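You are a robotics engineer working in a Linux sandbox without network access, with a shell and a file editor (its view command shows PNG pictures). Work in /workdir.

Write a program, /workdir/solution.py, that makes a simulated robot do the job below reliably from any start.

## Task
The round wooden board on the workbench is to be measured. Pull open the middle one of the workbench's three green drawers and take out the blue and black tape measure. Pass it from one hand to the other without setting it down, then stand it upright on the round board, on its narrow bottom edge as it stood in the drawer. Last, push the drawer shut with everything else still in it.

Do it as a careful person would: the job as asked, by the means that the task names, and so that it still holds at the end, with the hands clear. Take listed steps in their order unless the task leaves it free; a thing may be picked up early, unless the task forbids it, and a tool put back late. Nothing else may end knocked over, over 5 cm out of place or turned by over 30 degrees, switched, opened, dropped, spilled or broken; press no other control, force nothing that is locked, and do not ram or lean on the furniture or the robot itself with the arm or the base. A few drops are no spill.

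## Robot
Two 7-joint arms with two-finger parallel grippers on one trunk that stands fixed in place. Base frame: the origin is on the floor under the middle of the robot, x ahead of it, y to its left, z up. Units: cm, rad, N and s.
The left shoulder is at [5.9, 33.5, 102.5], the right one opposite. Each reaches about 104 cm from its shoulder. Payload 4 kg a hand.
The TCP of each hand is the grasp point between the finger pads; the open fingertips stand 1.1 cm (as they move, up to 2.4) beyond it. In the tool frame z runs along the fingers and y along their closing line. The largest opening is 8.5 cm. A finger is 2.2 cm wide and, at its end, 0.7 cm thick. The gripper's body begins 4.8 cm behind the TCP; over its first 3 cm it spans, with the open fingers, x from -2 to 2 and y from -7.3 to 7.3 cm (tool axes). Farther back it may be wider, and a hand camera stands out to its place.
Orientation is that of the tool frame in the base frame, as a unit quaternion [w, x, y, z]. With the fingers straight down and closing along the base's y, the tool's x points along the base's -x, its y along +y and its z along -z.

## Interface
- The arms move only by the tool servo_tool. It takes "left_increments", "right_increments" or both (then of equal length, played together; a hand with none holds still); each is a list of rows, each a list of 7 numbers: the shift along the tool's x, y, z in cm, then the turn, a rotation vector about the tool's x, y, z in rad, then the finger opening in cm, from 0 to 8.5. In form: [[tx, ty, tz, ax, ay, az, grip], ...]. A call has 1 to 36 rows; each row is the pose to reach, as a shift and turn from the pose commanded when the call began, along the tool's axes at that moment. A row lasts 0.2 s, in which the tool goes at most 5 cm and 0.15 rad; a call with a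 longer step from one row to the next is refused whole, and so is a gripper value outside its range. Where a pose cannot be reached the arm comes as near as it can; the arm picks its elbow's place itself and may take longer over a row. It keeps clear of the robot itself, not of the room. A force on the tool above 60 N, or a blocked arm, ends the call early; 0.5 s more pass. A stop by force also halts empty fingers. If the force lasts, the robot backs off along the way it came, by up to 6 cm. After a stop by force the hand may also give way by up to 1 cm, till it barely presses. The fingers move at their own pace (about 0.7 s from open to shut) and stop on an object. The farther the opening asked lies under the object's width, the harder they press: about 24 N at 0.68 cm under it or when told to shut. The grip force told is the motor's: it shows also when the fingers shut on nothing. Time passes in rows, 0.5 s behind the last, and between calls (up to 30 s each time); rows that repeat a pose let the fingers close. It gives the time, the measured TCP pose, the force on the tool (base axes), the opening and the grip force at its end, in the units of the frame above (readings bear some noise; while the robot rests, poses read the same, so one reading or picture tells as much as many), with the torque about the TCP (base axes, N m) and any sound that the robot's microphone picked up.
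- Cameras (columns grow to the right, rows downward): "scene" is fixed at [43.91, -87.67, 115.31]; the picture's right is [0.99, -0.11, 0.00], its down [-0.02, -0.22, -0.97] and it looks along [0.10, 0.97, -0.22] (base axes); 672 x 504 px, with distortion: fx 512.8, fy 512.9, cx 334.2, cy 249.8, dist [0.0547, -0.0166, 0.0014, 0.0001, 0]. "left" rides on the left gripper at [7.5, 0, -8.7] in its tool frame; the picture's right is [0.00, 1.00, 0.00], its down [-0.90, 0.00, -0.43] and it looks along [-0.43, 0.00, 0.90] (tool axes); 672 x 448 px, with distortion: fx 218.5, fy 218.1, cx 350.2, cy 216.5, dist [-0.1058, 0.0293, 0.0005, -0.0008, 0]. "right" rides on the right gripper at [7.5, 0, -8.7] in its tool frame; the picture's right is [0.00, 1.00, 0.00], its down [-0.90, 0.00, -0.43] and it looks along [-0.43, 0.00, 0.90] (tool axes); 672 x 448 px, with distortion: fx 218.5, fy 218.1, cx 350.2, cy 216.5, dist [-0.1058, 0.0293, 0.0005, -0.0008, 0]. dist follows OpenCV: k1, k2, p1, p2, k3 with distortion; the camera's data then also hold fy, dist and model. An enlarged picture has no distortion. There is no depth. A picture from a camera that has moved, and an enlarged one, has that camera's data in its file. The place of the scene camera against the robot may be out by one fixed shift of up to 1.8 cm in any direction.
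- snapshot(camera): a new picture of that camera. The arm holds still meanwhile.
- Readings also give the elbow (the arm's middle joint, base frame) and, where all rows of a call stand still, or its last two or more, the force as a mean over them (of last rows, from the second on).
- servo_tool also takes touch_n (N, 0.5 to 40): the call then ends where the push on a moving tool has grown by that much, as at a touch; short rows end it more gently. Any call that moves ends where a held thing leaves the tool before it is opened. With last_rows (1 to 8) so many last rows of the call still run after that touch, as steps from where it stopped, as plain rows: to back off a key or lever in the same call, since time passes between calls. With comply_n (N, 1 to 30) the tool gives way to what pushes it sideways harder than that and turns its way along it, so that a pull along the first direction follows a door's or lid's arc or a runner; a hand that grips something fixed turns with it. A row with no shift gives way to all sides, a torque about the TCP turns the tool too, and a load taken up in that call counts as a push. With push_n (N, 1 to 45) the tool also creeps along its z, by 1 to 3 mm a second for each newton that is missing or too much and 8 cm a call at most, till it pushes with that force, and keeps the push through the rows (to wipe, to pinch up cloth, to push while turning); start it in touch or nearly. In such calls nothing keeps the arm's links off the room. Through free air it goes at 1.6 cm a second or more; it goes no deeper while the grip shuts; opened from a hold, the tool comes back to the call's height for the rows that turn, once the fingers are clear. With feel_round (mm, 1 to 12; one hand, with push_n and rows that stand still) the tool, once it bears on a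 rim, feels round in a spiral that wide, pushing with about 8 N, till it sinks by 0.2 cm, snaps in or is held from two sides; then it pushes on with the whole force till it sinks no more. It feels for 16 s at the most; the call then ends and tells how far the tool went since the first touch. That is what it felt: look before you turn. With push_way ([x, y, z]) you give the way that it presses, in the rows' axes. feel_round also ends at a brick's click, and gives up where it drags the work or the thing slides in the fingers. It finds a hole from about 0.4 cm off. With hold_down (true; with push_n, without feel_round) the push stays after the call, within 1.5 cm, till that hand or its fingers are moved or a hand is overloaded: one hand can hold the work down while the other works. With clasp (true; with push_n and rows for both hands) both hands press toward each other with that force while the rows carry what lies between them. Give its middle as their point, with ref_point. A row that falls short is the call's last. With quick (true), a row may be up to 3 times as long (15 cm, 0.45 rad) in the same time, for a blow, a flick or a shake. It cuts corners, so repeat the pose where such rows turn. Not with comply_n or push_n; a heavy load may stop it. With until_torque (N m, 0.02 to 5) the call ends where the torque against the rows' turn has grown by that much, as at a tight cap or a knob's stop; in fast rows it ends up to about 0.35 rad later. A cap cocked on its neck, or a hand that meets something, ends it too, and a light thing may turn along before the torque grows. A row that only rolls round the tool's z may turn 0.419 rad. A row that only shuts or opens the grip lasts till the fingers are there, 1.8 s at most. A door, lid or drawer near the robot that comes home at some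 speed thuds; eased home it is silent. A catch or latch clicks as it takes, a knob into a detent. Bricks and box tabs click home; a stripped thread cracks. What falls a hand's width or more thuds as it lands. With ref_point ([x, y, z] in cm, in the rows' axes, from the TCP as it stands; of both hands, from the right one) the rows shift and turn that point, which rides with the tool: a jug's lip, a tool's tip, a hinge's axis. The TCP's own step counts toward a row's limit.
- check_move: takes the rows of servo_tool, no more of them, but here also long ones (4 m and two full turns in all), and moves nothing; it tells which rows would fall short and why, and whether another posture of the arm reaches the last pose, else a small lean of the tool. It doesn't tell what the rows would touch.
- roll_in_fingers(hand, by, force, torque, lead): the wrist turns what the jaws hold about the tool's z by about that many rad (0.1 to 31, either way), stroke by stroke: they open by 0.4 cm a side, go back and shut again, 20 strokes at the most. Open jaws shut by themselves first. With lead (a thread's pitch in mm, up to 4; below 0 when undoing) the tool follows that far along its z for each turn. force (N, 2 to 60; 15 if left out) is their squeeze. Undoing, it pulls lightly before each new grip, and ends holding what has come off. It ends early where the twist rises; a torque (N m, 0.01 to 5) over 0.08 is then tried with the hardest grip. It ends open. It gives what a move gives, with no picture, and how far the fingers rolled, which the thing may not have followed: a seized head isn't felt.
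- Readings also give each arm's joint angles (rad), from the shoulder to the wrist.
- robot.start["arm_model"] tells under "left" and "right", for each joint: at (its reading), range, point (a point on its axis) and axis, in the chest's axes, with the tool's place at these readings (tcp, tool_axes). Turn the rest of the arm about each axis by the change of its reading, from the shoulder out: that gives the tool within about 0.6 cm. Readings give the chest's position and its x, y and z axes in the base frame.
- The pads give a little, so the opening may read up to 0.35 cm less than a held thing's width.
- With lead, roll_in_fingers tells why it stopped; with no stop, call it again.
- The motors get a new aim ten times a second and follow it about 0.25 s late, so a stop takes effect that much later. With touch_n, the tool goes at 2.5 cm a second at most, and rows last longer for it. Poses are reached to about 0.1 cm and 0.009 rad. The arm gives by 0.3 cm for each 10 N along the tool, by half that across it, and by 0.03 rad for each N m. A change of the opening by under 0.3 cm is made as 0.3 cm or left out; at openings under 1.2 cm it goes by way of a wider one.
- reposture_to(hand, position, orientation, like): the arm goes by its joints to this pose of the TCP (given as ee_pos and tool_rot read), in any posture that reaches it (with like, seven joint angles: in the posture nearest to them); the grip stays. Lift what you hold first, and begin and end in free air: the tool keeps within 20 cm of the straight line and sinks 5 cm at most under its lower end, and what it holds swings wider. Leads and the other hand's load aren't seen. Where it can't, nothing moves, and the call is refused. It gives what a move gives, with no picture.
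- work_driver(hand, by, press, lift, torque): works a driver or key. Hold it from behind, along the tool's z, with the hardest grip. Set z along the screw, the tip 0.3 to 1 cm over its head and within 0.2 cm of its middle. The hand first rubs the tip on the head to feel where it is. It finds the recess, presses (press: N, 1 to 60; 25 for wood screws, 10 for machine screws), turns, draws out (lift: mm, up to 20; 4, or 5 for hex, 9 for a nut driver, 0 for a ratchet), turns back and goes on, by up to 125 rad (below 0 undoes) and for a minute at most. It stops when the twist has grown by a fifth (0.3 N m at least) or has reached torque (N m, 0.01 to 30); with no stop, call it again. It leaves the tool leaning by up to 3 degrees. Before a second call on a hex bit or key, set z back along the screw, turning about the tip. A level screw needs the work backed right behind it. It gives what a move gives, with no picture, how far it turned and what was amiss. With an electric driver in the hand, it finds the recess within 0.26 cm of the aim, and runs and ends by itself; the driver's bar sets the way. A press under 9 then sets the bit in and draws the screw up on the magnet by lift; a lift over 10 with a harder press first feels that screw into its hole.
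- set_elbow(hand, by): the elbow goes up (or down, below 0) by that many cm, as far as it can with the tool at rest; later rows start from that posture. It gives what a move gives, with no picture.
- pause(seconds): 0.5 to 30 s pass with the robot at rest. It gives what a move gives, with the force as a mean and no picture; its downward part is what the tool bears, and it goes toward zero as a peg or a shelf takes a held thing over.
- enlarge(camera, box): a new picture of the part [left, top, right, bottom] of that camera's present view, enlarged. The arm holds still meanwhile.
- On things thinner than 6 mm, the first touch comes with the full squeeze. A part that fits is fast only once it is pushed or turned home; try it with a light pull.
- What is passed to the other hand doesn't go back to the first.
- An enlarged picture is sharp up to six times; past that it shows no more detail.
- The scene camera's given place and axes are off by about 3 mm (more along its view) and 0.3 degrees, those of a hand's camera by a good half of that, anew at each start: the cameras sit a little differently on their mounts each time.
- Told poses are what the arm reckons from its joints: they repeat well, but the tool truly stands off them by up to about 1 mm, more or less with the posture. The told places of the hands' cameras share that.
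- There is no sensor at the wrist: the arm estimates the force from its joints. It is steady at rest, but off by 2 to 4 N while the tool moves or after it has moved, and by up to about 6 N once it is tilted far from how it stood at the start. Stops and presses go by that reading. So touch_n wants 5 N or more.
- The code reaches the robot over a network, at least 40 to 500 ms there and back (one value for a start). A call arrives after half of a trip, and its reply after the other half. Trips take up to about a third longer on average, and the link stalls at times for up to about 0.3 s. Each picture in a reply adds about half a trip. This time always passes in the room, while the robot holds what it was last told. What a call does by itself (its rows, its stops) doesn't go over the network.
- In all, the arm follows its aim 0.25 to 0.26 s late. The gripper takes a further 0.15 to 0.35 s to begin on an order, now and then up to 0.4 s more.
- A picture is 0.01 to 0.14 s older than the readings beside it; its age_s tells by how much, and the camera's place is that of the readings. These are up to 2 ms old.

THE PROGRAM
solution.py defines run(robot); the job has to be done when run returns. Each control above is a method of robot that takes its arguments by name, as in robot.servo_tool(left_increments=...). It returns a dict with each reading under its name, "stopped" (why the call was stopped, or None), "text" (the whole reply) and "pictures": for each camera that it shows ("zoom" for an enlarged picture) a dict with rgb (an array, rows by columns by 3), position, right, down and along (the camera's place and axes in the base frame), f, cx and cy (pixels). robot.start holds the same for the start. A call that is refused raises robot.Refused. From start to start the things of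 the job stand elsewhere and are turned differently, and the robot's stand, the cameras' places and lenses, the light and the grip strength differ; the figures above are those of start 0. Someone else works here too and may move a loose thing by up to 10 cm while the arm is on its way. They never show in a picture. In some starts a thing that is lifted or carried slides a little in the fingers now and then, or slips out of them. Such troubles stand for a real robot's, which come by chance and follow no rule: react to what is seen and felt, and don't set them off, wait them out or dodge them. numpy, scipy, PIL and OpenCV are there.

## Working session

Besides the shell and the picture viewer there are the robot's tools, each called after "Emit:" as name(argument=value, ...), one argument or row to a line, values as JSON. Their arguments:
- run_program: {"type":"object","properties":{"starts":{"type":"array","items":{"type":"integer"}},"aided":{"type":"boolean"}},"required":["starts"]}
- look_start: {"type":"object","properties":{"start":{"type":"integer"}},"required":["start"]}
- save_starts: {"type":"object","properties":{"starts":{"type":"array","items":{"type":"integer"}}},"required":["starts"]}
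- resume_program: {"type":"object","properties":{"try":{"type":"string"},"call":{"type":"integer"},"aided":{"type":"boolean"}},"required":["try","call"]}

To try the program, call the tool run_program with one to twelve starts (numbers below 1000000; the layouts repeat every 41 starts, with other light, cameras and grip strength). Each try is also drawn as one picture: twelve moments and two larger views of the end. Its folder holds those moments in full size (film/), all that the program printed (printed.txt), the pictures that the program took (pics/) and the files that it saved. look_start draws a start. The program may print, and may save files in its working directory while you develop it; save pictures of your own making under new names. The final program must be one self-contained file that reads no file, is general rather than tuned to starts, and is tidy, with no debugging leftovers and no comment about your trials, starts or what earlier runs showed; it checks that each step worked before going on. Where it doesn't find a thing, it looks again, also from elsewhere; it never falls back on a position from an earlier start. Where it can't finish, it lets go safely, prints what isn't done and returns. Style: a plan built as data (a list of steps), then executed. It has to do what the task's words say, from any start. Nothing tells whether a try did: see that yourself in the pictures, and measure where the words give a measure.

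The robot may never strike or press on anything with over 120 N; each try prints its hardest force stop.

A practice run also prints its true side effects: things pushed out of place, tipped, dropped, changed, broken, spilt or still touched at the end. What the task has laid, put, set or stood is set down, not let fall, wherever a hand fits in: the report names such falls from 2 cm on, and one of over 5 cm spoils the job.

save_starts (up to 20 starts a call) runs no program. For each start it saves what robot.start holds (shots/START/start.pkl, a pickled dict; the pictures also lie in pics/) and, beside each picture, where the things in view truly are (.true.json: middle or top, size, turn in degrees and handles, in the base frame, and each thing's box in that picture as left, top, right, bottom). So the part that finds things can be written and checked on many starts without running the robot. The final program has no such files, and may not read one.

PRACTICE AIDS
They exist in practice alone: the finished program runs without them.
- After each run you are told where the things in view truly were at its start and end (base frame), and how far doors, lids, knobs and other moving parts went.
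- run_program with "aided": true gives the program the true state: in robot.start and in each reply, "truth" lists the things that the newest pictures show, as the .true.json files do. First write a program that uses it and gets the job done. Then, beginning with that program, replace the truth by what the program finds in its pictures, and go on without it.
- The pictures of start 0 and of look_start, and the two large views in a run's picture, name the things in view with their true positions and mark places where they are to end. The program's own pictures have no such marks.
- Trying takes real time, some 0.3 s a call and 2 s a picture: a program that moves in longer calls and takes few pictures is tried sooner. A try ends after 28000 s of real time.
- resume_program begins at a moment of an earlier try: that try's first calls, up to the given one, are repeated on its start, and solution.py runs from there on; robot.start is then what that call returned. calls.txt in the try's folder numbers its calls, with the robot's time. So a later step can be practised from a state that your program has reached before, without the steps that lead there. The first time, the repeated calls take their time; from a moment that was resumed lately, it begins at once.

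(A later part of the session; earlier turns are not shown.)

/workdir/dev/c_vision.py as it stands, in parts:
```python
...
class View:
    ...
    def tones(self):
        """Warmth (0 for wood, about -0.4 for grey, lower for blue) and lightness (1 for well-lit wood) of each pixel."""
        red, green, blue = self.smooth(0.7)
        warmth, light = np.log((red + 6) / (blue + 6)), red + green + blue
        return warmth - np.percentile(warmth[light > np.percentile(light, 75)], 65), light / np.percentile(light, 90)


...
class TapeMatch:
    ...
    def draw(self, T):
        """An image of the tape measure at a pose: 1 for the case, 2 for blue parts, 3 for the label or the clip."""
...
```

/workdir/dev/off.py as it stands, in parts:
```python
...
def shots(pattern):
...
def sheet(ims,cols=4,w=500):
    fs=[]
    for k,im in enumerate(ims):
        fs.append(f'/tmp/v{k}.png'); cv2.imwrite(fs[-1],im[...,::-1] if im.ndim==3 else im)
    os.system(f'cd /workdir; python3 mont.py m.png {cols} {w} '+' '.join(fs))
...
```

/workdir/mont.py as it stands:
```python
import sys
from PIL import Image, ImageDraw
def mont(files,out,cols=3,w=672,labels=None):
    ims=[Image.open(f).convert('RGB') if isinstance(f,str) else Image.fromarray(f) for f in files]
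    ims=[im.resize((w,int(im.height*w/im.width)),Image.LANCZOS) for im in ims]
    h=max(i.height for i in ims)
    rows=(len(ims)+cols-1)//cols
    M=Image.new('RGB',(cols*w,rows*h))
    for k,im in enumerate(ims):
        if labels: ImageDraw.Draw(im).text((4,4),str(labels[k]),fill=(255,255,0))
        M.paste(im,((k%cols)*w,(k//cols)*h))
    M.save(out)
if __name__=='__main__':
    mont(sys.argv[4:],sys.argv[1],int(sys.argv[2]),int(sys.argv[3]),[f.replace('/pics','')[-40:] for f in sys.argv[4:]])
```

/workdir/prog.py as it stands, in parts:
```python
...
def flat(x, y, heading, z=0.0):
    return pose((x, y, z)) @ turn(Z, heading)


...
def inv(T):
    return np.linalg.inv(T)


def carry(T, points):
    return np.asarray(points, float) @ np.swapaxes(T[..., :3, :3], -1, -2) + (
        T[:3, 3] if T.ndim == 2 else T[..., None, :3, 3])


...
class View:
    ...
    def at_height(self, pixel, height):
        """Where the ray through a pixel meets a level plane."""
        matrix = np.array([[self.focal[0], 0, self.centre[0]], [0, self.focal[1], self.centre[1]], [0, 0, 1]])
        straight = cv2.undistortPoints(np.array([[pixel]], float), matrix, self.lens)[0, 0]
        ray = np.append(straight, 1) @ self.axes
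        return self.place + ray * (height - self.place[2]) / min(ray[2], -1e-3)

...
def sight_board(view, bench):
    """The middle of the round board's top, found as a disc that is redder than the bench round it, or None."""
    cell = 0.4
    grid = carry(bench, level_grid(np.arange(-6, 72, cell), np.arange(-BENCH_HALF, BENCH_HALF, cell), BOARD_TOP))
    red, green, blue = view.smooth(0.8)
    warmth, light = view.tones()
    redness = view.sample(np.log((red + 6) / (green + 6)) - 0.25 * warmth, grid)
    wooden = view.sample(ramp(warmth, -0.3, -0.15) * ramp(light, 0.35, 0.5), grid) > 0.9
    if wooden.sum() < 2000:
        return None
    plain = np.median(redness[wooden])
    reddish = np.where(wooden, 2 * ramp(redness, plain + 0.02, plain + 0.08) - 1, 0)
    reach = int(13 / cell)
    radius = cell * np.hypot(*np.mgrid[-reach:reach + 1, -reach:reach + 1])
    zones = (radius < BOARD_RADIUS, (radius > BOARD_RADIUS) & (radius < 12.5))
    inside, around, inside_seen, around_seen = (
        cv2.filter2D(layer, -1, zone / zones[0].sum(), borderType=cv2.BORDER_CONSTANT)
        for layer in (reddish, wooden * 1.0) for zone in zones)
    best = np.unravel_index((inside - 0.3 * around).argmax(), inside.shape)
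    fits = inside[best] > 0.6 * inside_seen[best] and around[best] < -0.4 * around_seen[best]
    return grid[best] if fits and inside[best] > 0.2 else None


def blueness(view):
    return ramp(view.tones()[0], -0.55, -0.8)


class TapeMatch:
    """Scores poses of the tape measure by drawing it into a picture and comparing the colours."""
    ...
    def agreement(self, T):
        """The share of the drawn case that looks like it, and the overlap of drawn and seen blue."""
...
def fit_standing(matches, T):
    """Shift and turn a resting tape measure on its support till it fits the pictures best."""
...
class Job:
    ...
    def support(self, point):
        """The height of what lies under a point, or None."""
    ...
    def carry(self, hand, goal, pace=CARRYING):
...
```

Emit:
run_program(
  starts=[0,1,3,13,14,26],
  aided=true,
)

```text
start 0: the program ran to its end; ended at 108 s after 46 calls; force stops 0; side effects: tape is still touched; picture: runs/012_start0/film.png
truly, at the start (base frame, cm): measuring drawer middle [76.9, -2.0, 71.5], slid to 0.0 (shut 0.0, open 32.0); cherry cheese board middle [78.2, -9.4, 86.0], turned 77.0 degrees
truly, at the end (base frame, cm): measuring drawer middle [49.0, -2.0, 71.5], slid to 27.89 (shut 0.0, open 32.0); tape measure middle [77.4, -11.5, 94.1], turned -123.0 degrees; cherry cheese board middle [78.2, -9.4, 86.0], turned 77.0 degrees; sanding disc middle [88.5, 7.8, 85.6], turned -82.0 degrees; outside callipers middle [63.1, -2.6, 68.9], turned 90.0 degrees; sanding disc middle [88.5, 15.0, 85.6], turned -91.0 degrees; sanding block middle [103.2, 1.9, 86.4], turned -174.0 degrees; disc tray middle [88.5, 15.0, 85.9], turned 90.0 degrees; hand brush middle [86.5, -48.9, 88.9], turned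 92.0 degrees; lathe parts drawer middle [76.9, -39.2, 71.5], slid to 0.0 (shut 0.0, open 32.0); ruler middle [55.1, -2.0, 68.7], turned 90.0 degrees; dust mask middle [100.0, -38.0, 88.2], turned 90.0 degrees; red-capped centre marker middle [30.5, 80.2, 107.2], turned 0.0 degrees; sanding block middle [102.6, 10.7, 86.4], turned -179.0 degrees; paint brush middle [111.5, -7.0, 85.7], turned 94.0 degrees; rest clamp lever middle [63.3, 72.2, 95.0], turned to 0.0 degrees (shut 0.0, open 70.0)
truly, parts that move: measuring drawer slides from 0 (shut) to 320 (open) mm: 0 at the start, 0 to 278.9 on the way, 278.9 at the end; calliper leg turns from 0 (shut) to 70 (open) degrees: 0 at the start, 0 to 0 on the way, 0 at the end; lathe parts drawer slides from 0 (shut) to 320 (open) mm: 0 at the start, 0 to 0 on the way, 0 at the end; rest clamp lever turns from 0 (shut) to 70 (open) degrees: 0 at the start, 0 to 0 on the way, 0 at the end
stand it on the round board: the round board is not to be seen
Not done: stand it on the round board; move the hands away; push the drawer shut; clear the hands

start 1: the program ran to its end; ended at 104 s after 39 calls; force stops 0; side effects: tape is still touched; picture: runs/012_start1/film.png
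truly, at the start (base frame, cm): 
truly, at the end (base frame, cm): measuring drawer middle [49.0, 3.0, 71.5], slid to 27.85 (shut 0.0, open 32.0); tape measure middle [72.6, -10.4, 94.3], turned 39.0 degrees; cherry cheese board middle [73.7, -9.1, 86.0], turned 137.0 degrees; calliper leg middle [66.6, 0.6, 68.9], turned to 0.0 degrees (shut 0.0, open 70.0); outside callipers middle [63.2, 2.4, 68.9], turned 90.0 degrees; sanding disc middle [88.5, 12.8, 85.6], turned -82.0 degrees; hand brush middle [86.5, -43.9, 88.9], turned 92.0 degrees; lathe parts drawer middle [76.9, -34.2, 71.5], slid to 0.0 (shut 0.0, open 32.0); ruler middle [55.1, 3.0, 68.7], turned 90.0 degrees; folding rule middle [48.7, 0.0, 70.3], turned 90.0 degrees; dust mask middle [100.0, -33.0, 88.2], turned 90.0 degrees; sanding disc middle [88.5, 20.0, 85.6], turned -91.0 degrees; disc tray middle [88.5, 20.0, 85.9], turned 90.0 degrees; rest clamp lever middle [63.3, 77.2, 95.0], turned to 0.0 degrees (shut 0.0, open 70.0); sanding block middle [103.2, 6.9, 86.4], turned -174.0 degrees; pencil middle [39.7, -2.0, 69.0], turned 95.0 degrees
truly, parts that move: measuring drawer slides from 0 (shut) to 320 (open) mm: 278.5 at the start, 278.5 to 278.5 on the way, 278.5 at the end; tool rest turns from -30 (shut) to 10 (open) degrees: -0 at the start, -0 to -0 on the way, -0 at the end; rest clamp lever turns from 0 (shut) to 70 (open) degrees: 0 at the start, 0 to 0 on the way, 0 at the end; base clamp lever turns from 0 (shut) to 60 (open) degrees: 0 at the start, 0 to 0 on the way, 0 at the end; calliper leg turns from 0 (shut) to 70 (open) degrees: 0 at the start, 0 to 0 on the way, 0 at the end; abrasives drawer slides from 0 (shut) to 320 (open) mm: 0 at the start, 0 to 0 on the way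, 0 at the end; finishes cupboard door turns from 0 (shut) to 105 (open) degrees: 0 at the start, 0 to 0 on the way, 0 at the end; lathe parts drawer slides from 0 (shut) to 320 (open) mm: 0 at the start, 0 to 0 on the way, 0 at the end
stand it on the round board: the round board is not to be seen
Not done: stand it on the round board; move the hands away; push the drawer shut; clear the hands

start 3: the program ran to its end; ended at 26 s after 9 calls; force stops 0; side effects: none; picture: runs/012_start3/film.png
truly, at the start (base frame, cm): measuring drawer middle [71.9, -2.0, 71.5], slid to 0.0 (shut 0.0, open 32.0); cherry cheese board middle [90.4, -17.9, 86.0], turned 5.0 degrees
truly, at the end (base frame, cm): measuring drawer middle [46.2, -2.0, 71.5], slid to 25.66 (shut 0.0, open 32.0); tape measure middle [39.2, 6.4, 71.9], turned -169.0 degrees; cherry cheese board middle [90.4, -17.9, 86.0], turned 5.0 degrees; pencil middle [36.8, -7.0, 69.0], turned 95.0 degrees; folding rule middle [45.8, -5.0, 70.3], turned 90.0 degrees; ruler middle [52.3, -2.0, 68.7], turned 90.0 degrees
truly, parts that move: measuring drawer slides from 0 (shut) to 320 (open) mm: 0 at the start, 0 to 256.6 on the way, 256.6 at the end; lathe parts drawer slides from 0 (shut) to 320 (open) mm: 0 at the start, 0 to 0 on the way, 0 at the end
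[6 20s] serv left left hand out of reach, approached as far as the arm can: row 19 (row 19: the arm would meet the robot's body; short by 0.4 cm and 0.0 rad)
pull the middle drawer open: the left hand did not get through: out of reach
Not done: pull the middle drawer open; take the tape measure out; pass it to the other hand; stand it on the round board; move the hands away; push the drawer shut; clear the hands

start 13: the program ran to its end; ended at 108 s after 43 calls; force stops 0; side effects: tape is still touched; picture: runs/012_start13/film.png
truly, at the start (base frame, cm): measuring drawer middle [63.6, -52.2, 71.5], slid to 0.0 (shut 0.0, open 32.0); cherry cheese board middle [65.3, -77.6, 86.0], turned -137.0 degrees; sanding disc middle [78.7, -53.5, 85.6], turned -127.0 degrees
truly, at the end (base frame, cm): measuring drawer middle [44.0, -32.7, 71.5], slid to 27.66 (shut 0.0, open 32.0); tape measure middle [63.4, -78.0, 94.4], turned -38.0 degrees; cherry cheese board middle [65.3, -77.6, 86.0], turned -137.0 degrees; dust mask middle [54.4, -94.0, 88.2], turned 45.0 degrees; pencil middle [66.1, -95.8, 85.4], turned 48.0 degrees; paint brush middle [84.5, -80.3, 85.7], turned 49.0 degrees; sanding block middle [84.9, -68.1, 86.4], turned 141.0 degrees; hand brush middle [37.1, -92.3, 88.9], turned 47.0 degrees; cotton rag middle [76.9, -100.4, 85.1], its own corners [[77.9, -112.6, 85.1], [88.6, -100.1, 85.2], [76.4, -89.2, 85.6], [65.6, -101.6, 85.1]], 100% lying open; sanding disc middle [78.7, -53.5, 85.6], turned -127.0 degrees; wax tin lid middle [92.3, -89.4, 87.8], turned -140.0 degrees; lathe parts drawer middle [37.3, -78.6, 71.5], slid to 0.0 (shut 0.0, open 32.0); sanding block middle [90.7, -61.4, 86.4], turned 136.0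 degrees; wax tin middle [92.3, -89.4, 86.5], turned -140.0 degrees; steel dish middle [96.2, -73.5, 87.3], turned 45.0 degrees; sanding disc middle [83.8, -48.4, 85.6], turned -136.0 degrees
truly, parts that move: measuring drawer slides from 0 (shut) to 320 (open) mm: 0 at the start, 0 to 276.6 on the way, 276.6 at the end; calliper leg turns from 0 (shut) to 70 (open) degrees: 0 at the start, 0 to 0 on the way, 0 at the end; lathe parts drawer slides from 0 (shut) to 320 (open) mm: 0 at the start, 0 to 0 on the way, 0 at the end
stand it on the round board: the round board is not to be seen
Not done: stand it on the round board; move the hands away; push the drawer shut; clear the hands

start 14: the program ran to its end; ended at 36 s after 13 calls; force stops 0; side effects: none; picture: runs/012_start14/film.png
truly, at the start (base frame, cm): measuring drawer middle [95.4, 0.8, 71.5], slid to 0.0 (shut 0.0, open 32.0); cherry cheese board middle [92.5, -19.1, 86.0], turned 36.0 degrees; hand brush middle [69.0, -39.2, 88.9], turned 47.0 degrees; lathe parts drawer middle [69.1, -25.5, 71.5], slid to 0.0 (shut 0.0, open 32.0)
truly, at the end (base frame, cm): measuring drawer middle [75.6, 20.5, 71.5], slid to 27.95 (shut 0.0, open 32.0); tape measure middle [76.8, 36.4, 71.9], turned 23.0 degrees; cherry cheese board middle [92.5, -19.1, 86.0], turned 36.0 degrees; pencil middle [65.4, 23.6, 69.0], turned 50.0 degrees; folding rule middle [73.2, 18.7, 70.3], turned 45.0 degrees; ruler middle [79.9, 16.2, 68.7], turned 45.0 degrees; outside callipers middle [85.2, 10.1, 68.9], turned 45.0 degrees; calliper leg middle [86.3, 6.4, 68.9], turned to 0.0 degrees (shut 0.0, open 70.0); hand brush middle [69.0, -39.2, 88.9], turned 47.0 degrees; lathe parts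 drawer middle [69.1, -25.5, 71.5], slid to 0.0 (shut 0.0, open 32.0)
truly, parts that move: measuring drawer slides from 0 (shut) to 320 (open) mm: 0 at the start, 0 to 279.5 on the way, 279.5 at the end; lathe parts drawer slides from 0 (shut) to 320 (open) mm: 0 at the start, 0 to 0 on the way, 0 at the end; abrasives drawer slides from 0 (shut) to 320 (open) mm: 0 at the start, 0 to 0 on the way, 0 at the end; timber cupboard door turns from 0 (shut) to 105 (open) degrees: 0 at the start, 0 to 0 on the way, 0 at the end; finishes cupboard door turns from 0 (shut) to 105 (open) degrees: 0 at the start, 0 to 0 on the way, 0 at the end; calliper leg turns from 0 (shut) to 70 (open) degrees: 0 at the start, 0 to 0 on the way, 0 at the end
take the tape measure out: no clear way for the arm
Not done: take the tape measure out; pass it to the other hand; stand it on the round board; move the hands away; push the drawer shut; clear the hands

start 26: the program ran to its end; ended at 41 s after 14 calls; force stops 0; side effects: none; picture: runs/012_start26/film.png
truly, at the start (base frame, cm): 
truly, at the end (base frame, cm): measuring drawer middle [44.5, 34.6, 71.5], slid to 20.98 (shut 0.0, open 32.0); tape measure middle [42.8, 29.3, 71.9], turned -46.0 degrees; cherry cheese board middle [71.1, 48.4, 86.0], turned -51.0 degrees; pencil middle [41.4, 24.4, 69.0], turned 140.0 degrees; folding rule middle [46.3, 32.2, 70.3], turned 135.0 degrees; ruler middle [48.8, 38.9, 68.7], turned 135.0 degrees; rest clamp lever middle [-2.8, 92.3, 95.0], turned to 0.0 degrees (shut 0.0, open 70.0); tool rest middle [-9.1, 94.6, 103.6], turned to -0.0 degrees (shut -30.0, open 10.0); outside callipers middle [54.9, 44.1, 68.9], turned 135.0 degrees; sanding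 pad middle [30.0, 96.1, 88.3], turned to -0.0 degrees (shut 0.0, open 360.0); sanding disc middle [27.5, 98.0, 88.3], turned -127.0 degrees; base clamp lever middle [-1.7, 90.6, 80.6], turned to 0.0 degrees (shut 0.0, open 60.0); hook magnet middle [-30.1, 78.2, 107.7], turned 45.0 degrees; abrasives drawer middle [33.0, 75.7, 71.5], slid to 0.0 (shut 0.0, open 32.0); red-capped centre marker middle [-31.6, 74.8, 107.2], turned 45.0 degrees; hex key middle [-29.8, 77.2, 97.4], turned 45.0 degrees
truly, parts that move: measuring drawer slides from 0 (shut) to 320 (open) mm: 209.8 at the start, 209.8 to 209.8 on the way, 209.8 at the end; rest clamp lever turns from 0 (shut) to 70 (open) degrees: 0 at the start, 0 to 0 on the way, 0 at the end; tool rest turns from -30 (shut) to 10 (open) degrees: -0 at the start, -0 to -0 on the way, -0 at the end; sanding pad turns from 0 (shut) to 360 (open) degrees: -0 at the start, -0 to -0 on the way, -0 at the end; base clamp lever turns from 0 (shut) to 60 (open) degrees: 0 at the start, 0 to 0 on the way, 0 at the end; abrasives drawer slides from 0 (shut) to 320 (open) mm: 0 at the start, 0 to 0 on the way, 0 at the end
take the tape measure out: no clear way for the arm
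Not done: take the tape measure out; pass it to the other hand; stand it on the round board; move the hands away; push the drawer shut; clear the hands
```

```bash
cd /workdir; for d in runs/012*; do echo "## $d"; grep -v "^    \|==" $d/log.txt | cut -c1-220; done
```

```text
## runs/012_start0
[0 0s] see_board [ 77.41 -11.42  87.  ] err [0.79 2.02]
[13 36s] see_drawer s=27.63 err [-0.2  -0.09]
[13 36s] see_tape NONE
[15 39s] see_tape NONE
[17 43s] see_tape NONE
[19 48s] see_tape [ 9.77 12.48 72.  ] 179 err [ 0.08 -0.23 -0.1 ] yaw 1 tilt 0/1
[24 64s] see_tape [ 9.71 12.7  72.  ] 177 err [ 0.02 -0.01 -0.1 ] yaw -1 tilt 0/1
[34 87s] see_hold moved [-0.15 -0.11  1.32]  prior 
[42 105s] see_hold moved [0.06 0.13 0.37] err [ 0.1   0.05 -0.13] yaw -0 tilt 1/2 prior err [ 0.16  0.05 -0.  ] yaw -0 tilt 0/2
[42 105s] see_board [ 77.41 -11.42  87.  ] err [0.79 2.02]
[44 106s] see_hold moved [0.03 0.16 0.41] err [ 0.09  0.04 -0.25] yaw 0 tilt 0/2 prior err [ 0.12  0.04 -0.09] yaw 0 tilt 0/2
[44 106s] see_board [ 77.41 -11.42  87.  ] err [0.79 2.02]
[46 108s] see_hold moved [0.08 0.13 0.34] err [ 0.01  0.05 -0.41] yaw -0 tilt 1/2 prior err [ 0.09  0.05 -0.28] yaw -0 tilt 0/2
[46 108s] see_board [ 77.41 -11.42  87.  ] err [0.79 2.02]
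## runs/012_start1
[0 0s] see_board [ 72.34 -10.56  87.  ] 
[13 40s] see_drawer s=27.69 err [-0.23  0.05]
[13 40s] see_tape [14.47 10.06 72.  ] 60 err [-0.05  0.09 -0.1 ] yaw 1 tilt 0/1
[17 54s] see_tape [14.22 10.08 72.  ] 61 err [ 0.04 -0.14 -0.1 ] yaw 2 tilt 0/1
[27 76s] see_hold moved [-0.18 -0.44  0.97]  prior 
[35 100s] see_hold moved [-0.12 -0.45 -3.77] err [ 0.35  0.06 -0.02] yaw 0 tilt 4/5 prior err [ 0.24  0.06 -0.45] yaw 0 tilt 0/5
[35 100s] see_board [ 72.34 -10.56  87.  ] err [1.36 1.46]
[37 102s] see_hold moved [0.04 0.13 0.11] err [ 0.38 -0.07 -0.06] yaw -0 tilt 1/0 prior err [ 0.41 -0.07  0.06] yaw -0 tilt 0/0
[37 102s] see_board [ 72.34 -10.56  87.  ] err [1.36 1.46]
[39 104s] see_hold moved [-0.08  0.05 -1.66] err [ 0.39 -0.04 -0.22] yaw 0 tilt 2/1 prior err [ 0.31 -0.04 -0.16] yaw 0 tilt 0/1
[39 104s] see_board [ 72.34 -10.56  87.  ] err [1.36 1.46]
## runs/012_start13
[0 0s] see_board [ 63.46 -77.83  87.  ] err [1.84 0.23]
[14 40s] see_drawer s=27.53 err [-0.35  0.23]
[14 40s] see_tape [12.42  9.27 72.  ] 132 err [ 0.13  0.19 -0.1 ] yaw 3 tilt 0/1
[19 54s] see_tape [12.38  9.31 72.  ] 131 err [ 0.08  0.19 -0.1 ] yaw 3 tilt 0/1
[31 83s] see_hold moved [ 0.07 -0.4   1.03]  prior 
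[39 105s] see_hold moved [ 0.    0.14 -2.52] err [ 0.05 -0.18 -0.12] yaw 1 tilt 3/0 prior err [ 0.06 -0.18  0.02] yaw 1 tilt 0/0
[39 105s] see_board [ 63.46 -77.83  87.  ] err [1.84 0.23]
[41 106s] see_hold moved [ 0.   -0.08  0.01] err [-0.04 -0.11 -0.12] yaw 1 tilt 0/2 prior err [-0.04 -0.11 -0.2 ] yaw 1 tilt 0/2
[41 106s] see_board [ 63.46 -77.83  87.  ] err [1.84 0.23]
[43 107s] see_hold moved [-0.02  0.09 -1.1 ] err [ 0.05 -0.11 -0.15] yaw 0 tilt 1/3 prior err [ 0.03 -0.11 -0.06] yaw 0 tilt 0/3
[43 107s] see_board [ 63.46 -77.83  87.  ] err [1.84 0.23]
## runs/012_start14
[0 0s] see_board [ 91.49 -13.91  87.  ] err [ 1.01 -5.19]
[13 36s] see_drawer s=27.83 err [0.11 0.06]
[13 36s] see_tape [ 9.95 12.09 72.  ] 68 err [ 0.15 -0.2  -0.1 ] yaw -0 tilt 0/1
## runs/012_start26
[0 0s] see_board [71.71 45.91 87.  ] 
[14 40s] see_drawer s=20.45 err [-0.28 -0.11]
[14 40s] see_tape [15.37 -2.53 72.  ] -91 err [-0.1   0.05 -0.1 ] yaw -0 tilt 0/1
## runs/012_start3
[0 0s] see_board [ 89.2 -12.6  87. ] err [ 1.2 -5.3]
[6 20s] serv left left hand out of reach, approached as far as the arm can: row 19 (row 19: the arm would meet the robot's body; short by 0.4 cm and 0.0 rad)
```

```bash
cd /workdir; grep "^    " runs/012_start3/log.txt | cut -c1-150 | tail -5; python3 mont.py m.png 4 500 $(ls runs/012_start0/pics/*.png | grep -v /000_ | sed -n '1p;2p;3p;8p') $(ls runs/012_start1/pics/*.png | tail -1) $(ls runs/012_start13/pics/*.png | tail -1) runs/012_start3/film/$(ls runs/012_start3/film | sed -n 9p) runs/012_start26/film/$(ls runs/012_start26/film | sed -n 12p); ls runs/012_start3/film
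```

```text
    5 serv l p=[43.15 -2.1  72.86] w=0.95,8.52 F=[ 8.3 -3.9  2. ] q=[ 1.06  1.19 -0.34  1.73  1.51  1.32  2.04]
    6 serv l p=[25.32 -2.12 73.13] w=0.95,8.52 F=[ 8.8 -1.5  3.8] q=[ 1.11  1.08 -0.62  1.83  1.21  1.29  2.11]
    7 serv l p=[25.32 -2.12 73.13] w=2.99,8.52 F=[-1.   0.7 -0.5] q=[ 1.11  1.08 -0.62  1.83  1.21  1.29  2.11]
    8 serv l p=[22.49 -3.55 76.54] w=2.99,8.52 F=[ 1.4  0.7 -0.1] q=[ 1.15  1.02 -0.67  1.79  1.12  1.35  2.14]
    9 serv l p=[22.89 -3.49 85.71] w=2.99,8.52 F=[-1.1 -1.3 -0.6] q=[ 1.1   0.85 -0.75  1.77  1.    1.47  2.31]
00_0s.png
01_0s.png
02_6s.png
03_6s.png
04_13s.png
05_13s.png
06_20s.png
07_20s.png
08_26s.png
09_26s.png
10_26s.png
11_26s.png
```

View /workdir/m.png

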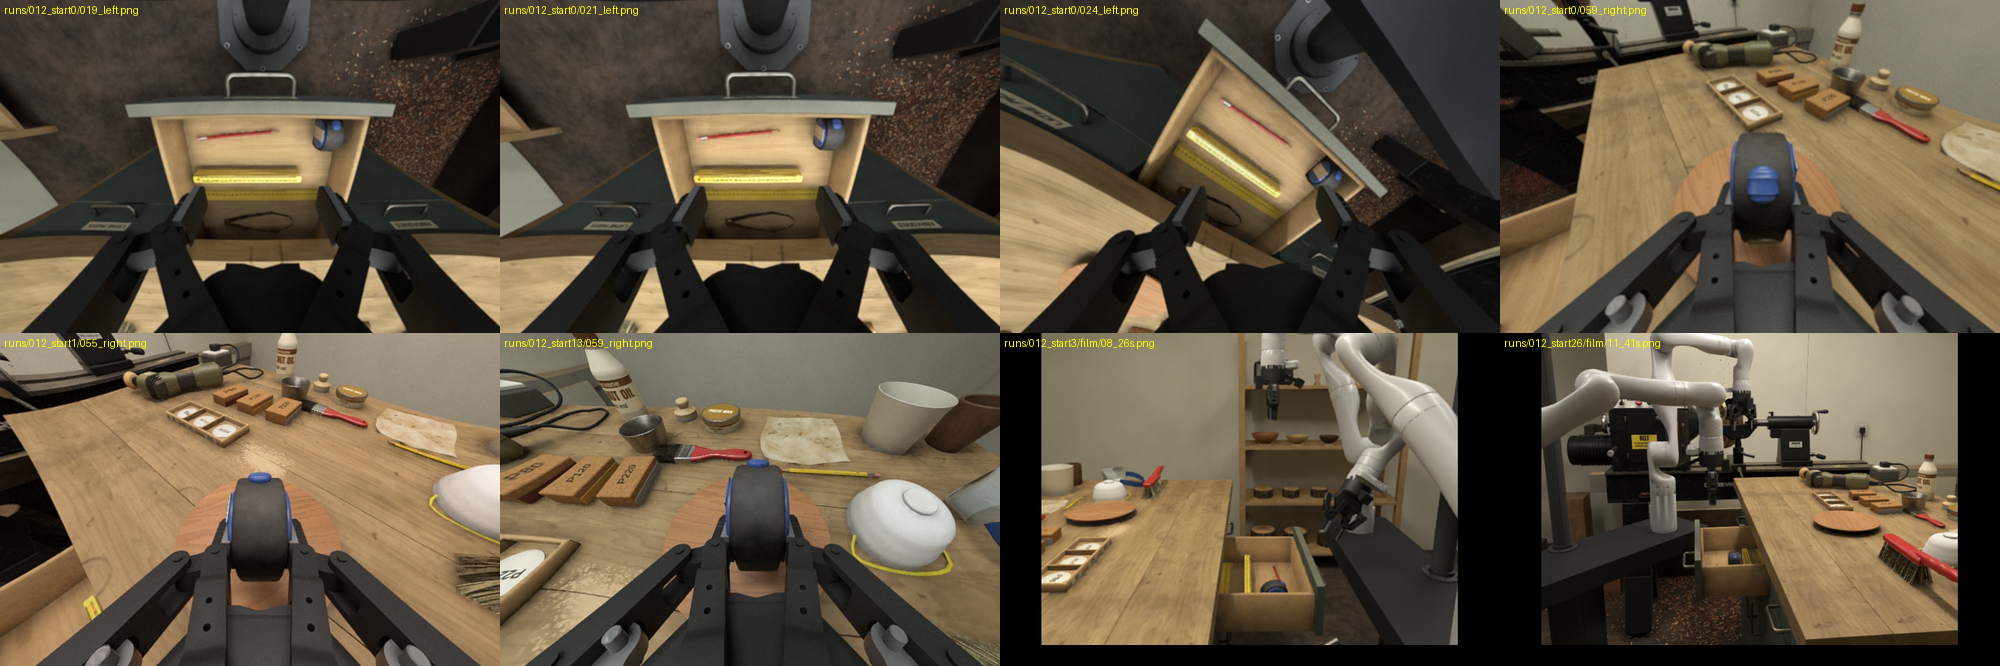

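```bash
cd /workdir; sed -i 's/^    fits = inside\[best\] > 0.6/    DEBUG.append((grid[best], inside[best], inside_seen[best], around[best], around_seen[best]))\n&/' prog.py; echo "DEBUG=[]" >> prog.py; cat > t3.py <<'E'
from dev.off import *
ims=[]
for s in shots('01[12]*'):
    v=s['view']; j=s['job']; t=s['true']('tape'); b=s['true']('board')
    if j.hold is not None and b:
        sight_board(v,j.bench); d=DEBUG[-1]; print(s['name'],(d[0]-b['centre'])[:2],np.array(d[1:]))
    if j.hold is None and 'start0' in s['name']:
        T0=flat(*t['centre'][:2],t['yaw'],72); m=TapeMatch(v,T0[:3,3]); T,sc=fit_standing([m],T0)
        blue = cv2.GaussianBlur(blueness(v) * v.clear, (0, 0), v.focal[0] / 25); r,c=np.unravel_index(blue.argmax(),blue.shape); near=v.at_height((c,r),72.6)
        print(s['name'],m.agreement(T),blue.max(),near-T0[:3,3],j.support(near),carry(inv(j.drawer),near))
E
python3 t3.py
```

```text
011_start9/054_right [-0.55  0.17] [ 0.26  0.31 -0.35  0.35]
011_start9/056_right [-0.55  0.17] [ 0.26  0.35 -0.36  0.37]
011_start9/058_right [-0.55  0.17] [ 0.25  0.33 -0.36  0.37]
012_start0/019_left (0.6501306295394897, 0.7230018973350525) 0.34508702 [-1.52  0.78  0.6 ] 68.6 [ 8.35 13.53 72.6 ]
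012_start0/021_left (0.6583740711212158, 0.7188090085983276) 0.35282856 [-1.6   0.77  0.6 ] 68.6 [ 8.09 13.48 72.6 ]
012_start0/024_left (0.705642819404602, 0.746036946773529) 0.27357364 [-1.67  1.09  0.6 ] 68.6 [ 8.02 13.8  72.6 ]
012_start0/026_left (0.8216331005096436, 0.684322714805603) 0.43338838 [-1.82  0.22  0.6 ] 68.6 [ 7.88 12.93 72.6 ]
012_start0/034_left (0.8942204713821411, 0.5621356964111328) 0.34900033 [-3.22  0.07  0.6 ] 68.6 [ 6.47 12.78 72.6 ]
012_start0/059_right [ 0.42 -0.03] [ 0.17  0.23 -0.27  0.27]
012_start0/061_right [ 0.02 -0.03] [ 0.18  0.23 -0.28  0.28]
012_start0/063_right [ 0.42 -0.03] [ 0.18  0.24 -0.3   0.3 ]
012_start1/050_right [-0.16 -0.26] [ 0.15  0.18 -0.27  0.27]
012_start1/053_right [-0.16 -0.26] [ 0.17  0.2  -0.29  0.29]
012_start1/055_right [-0.16 -0.26] [ 0.17  0.2  -0.29  0.3 ]
012_start13/054_right [0.14 0.05] [ 0.18  0.2  -0.24  0.25]
012_start13/057_right [0.14 0.05] [ 0.19  0.22 -0.26  0.26]
012_start13/059_right [0.14 0.05] [ 0.19  0.22 -0.26  0.26]
```

```bash
cd /workdir; cat > t3.py <<'E'
from dev.off import *
ims=[]
for s in list(shots('012_start0'))[:3:2]:
    v=s['view']; t=s['true']('tape'); T=flat(*t['centre'][:2],t['yaw'],72); m=TapeMatch(v,T[:3,3]); T=fit_standing([m],T)[0]
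    w,l=v.tones(); im=cv2.resize(m.draw(T),v.rgb[m.window].shape[1::-1],interpolation=cv2.INTER_NEAREST)
    print(np.percentile(w[m.window][im==1],(10,25,50,75,90)),np.percentile(l[m.window][im==1],(10,25,50,75,90)))
    ims+=[cv2.resize(x,None,fx=3,fy=3) for x in (v.rgb[m.window].astype(np.uint8),(m.case*127+128).astype(np.uint8),(m.is_blue*255).astype(np.uint8),m.draw(T)*80)]
sheet(ims,4,350)
E
python3 t3.py
```

```text
[-0.48 -0.44 -0.41 -0.19 -0.04] [0.32 0.49 0.61 0.73 1.02]
[-0.48 -0.44 -0.34 -0.04  0.09] [0.13 0.22 0.4  0.53 0.63]
```

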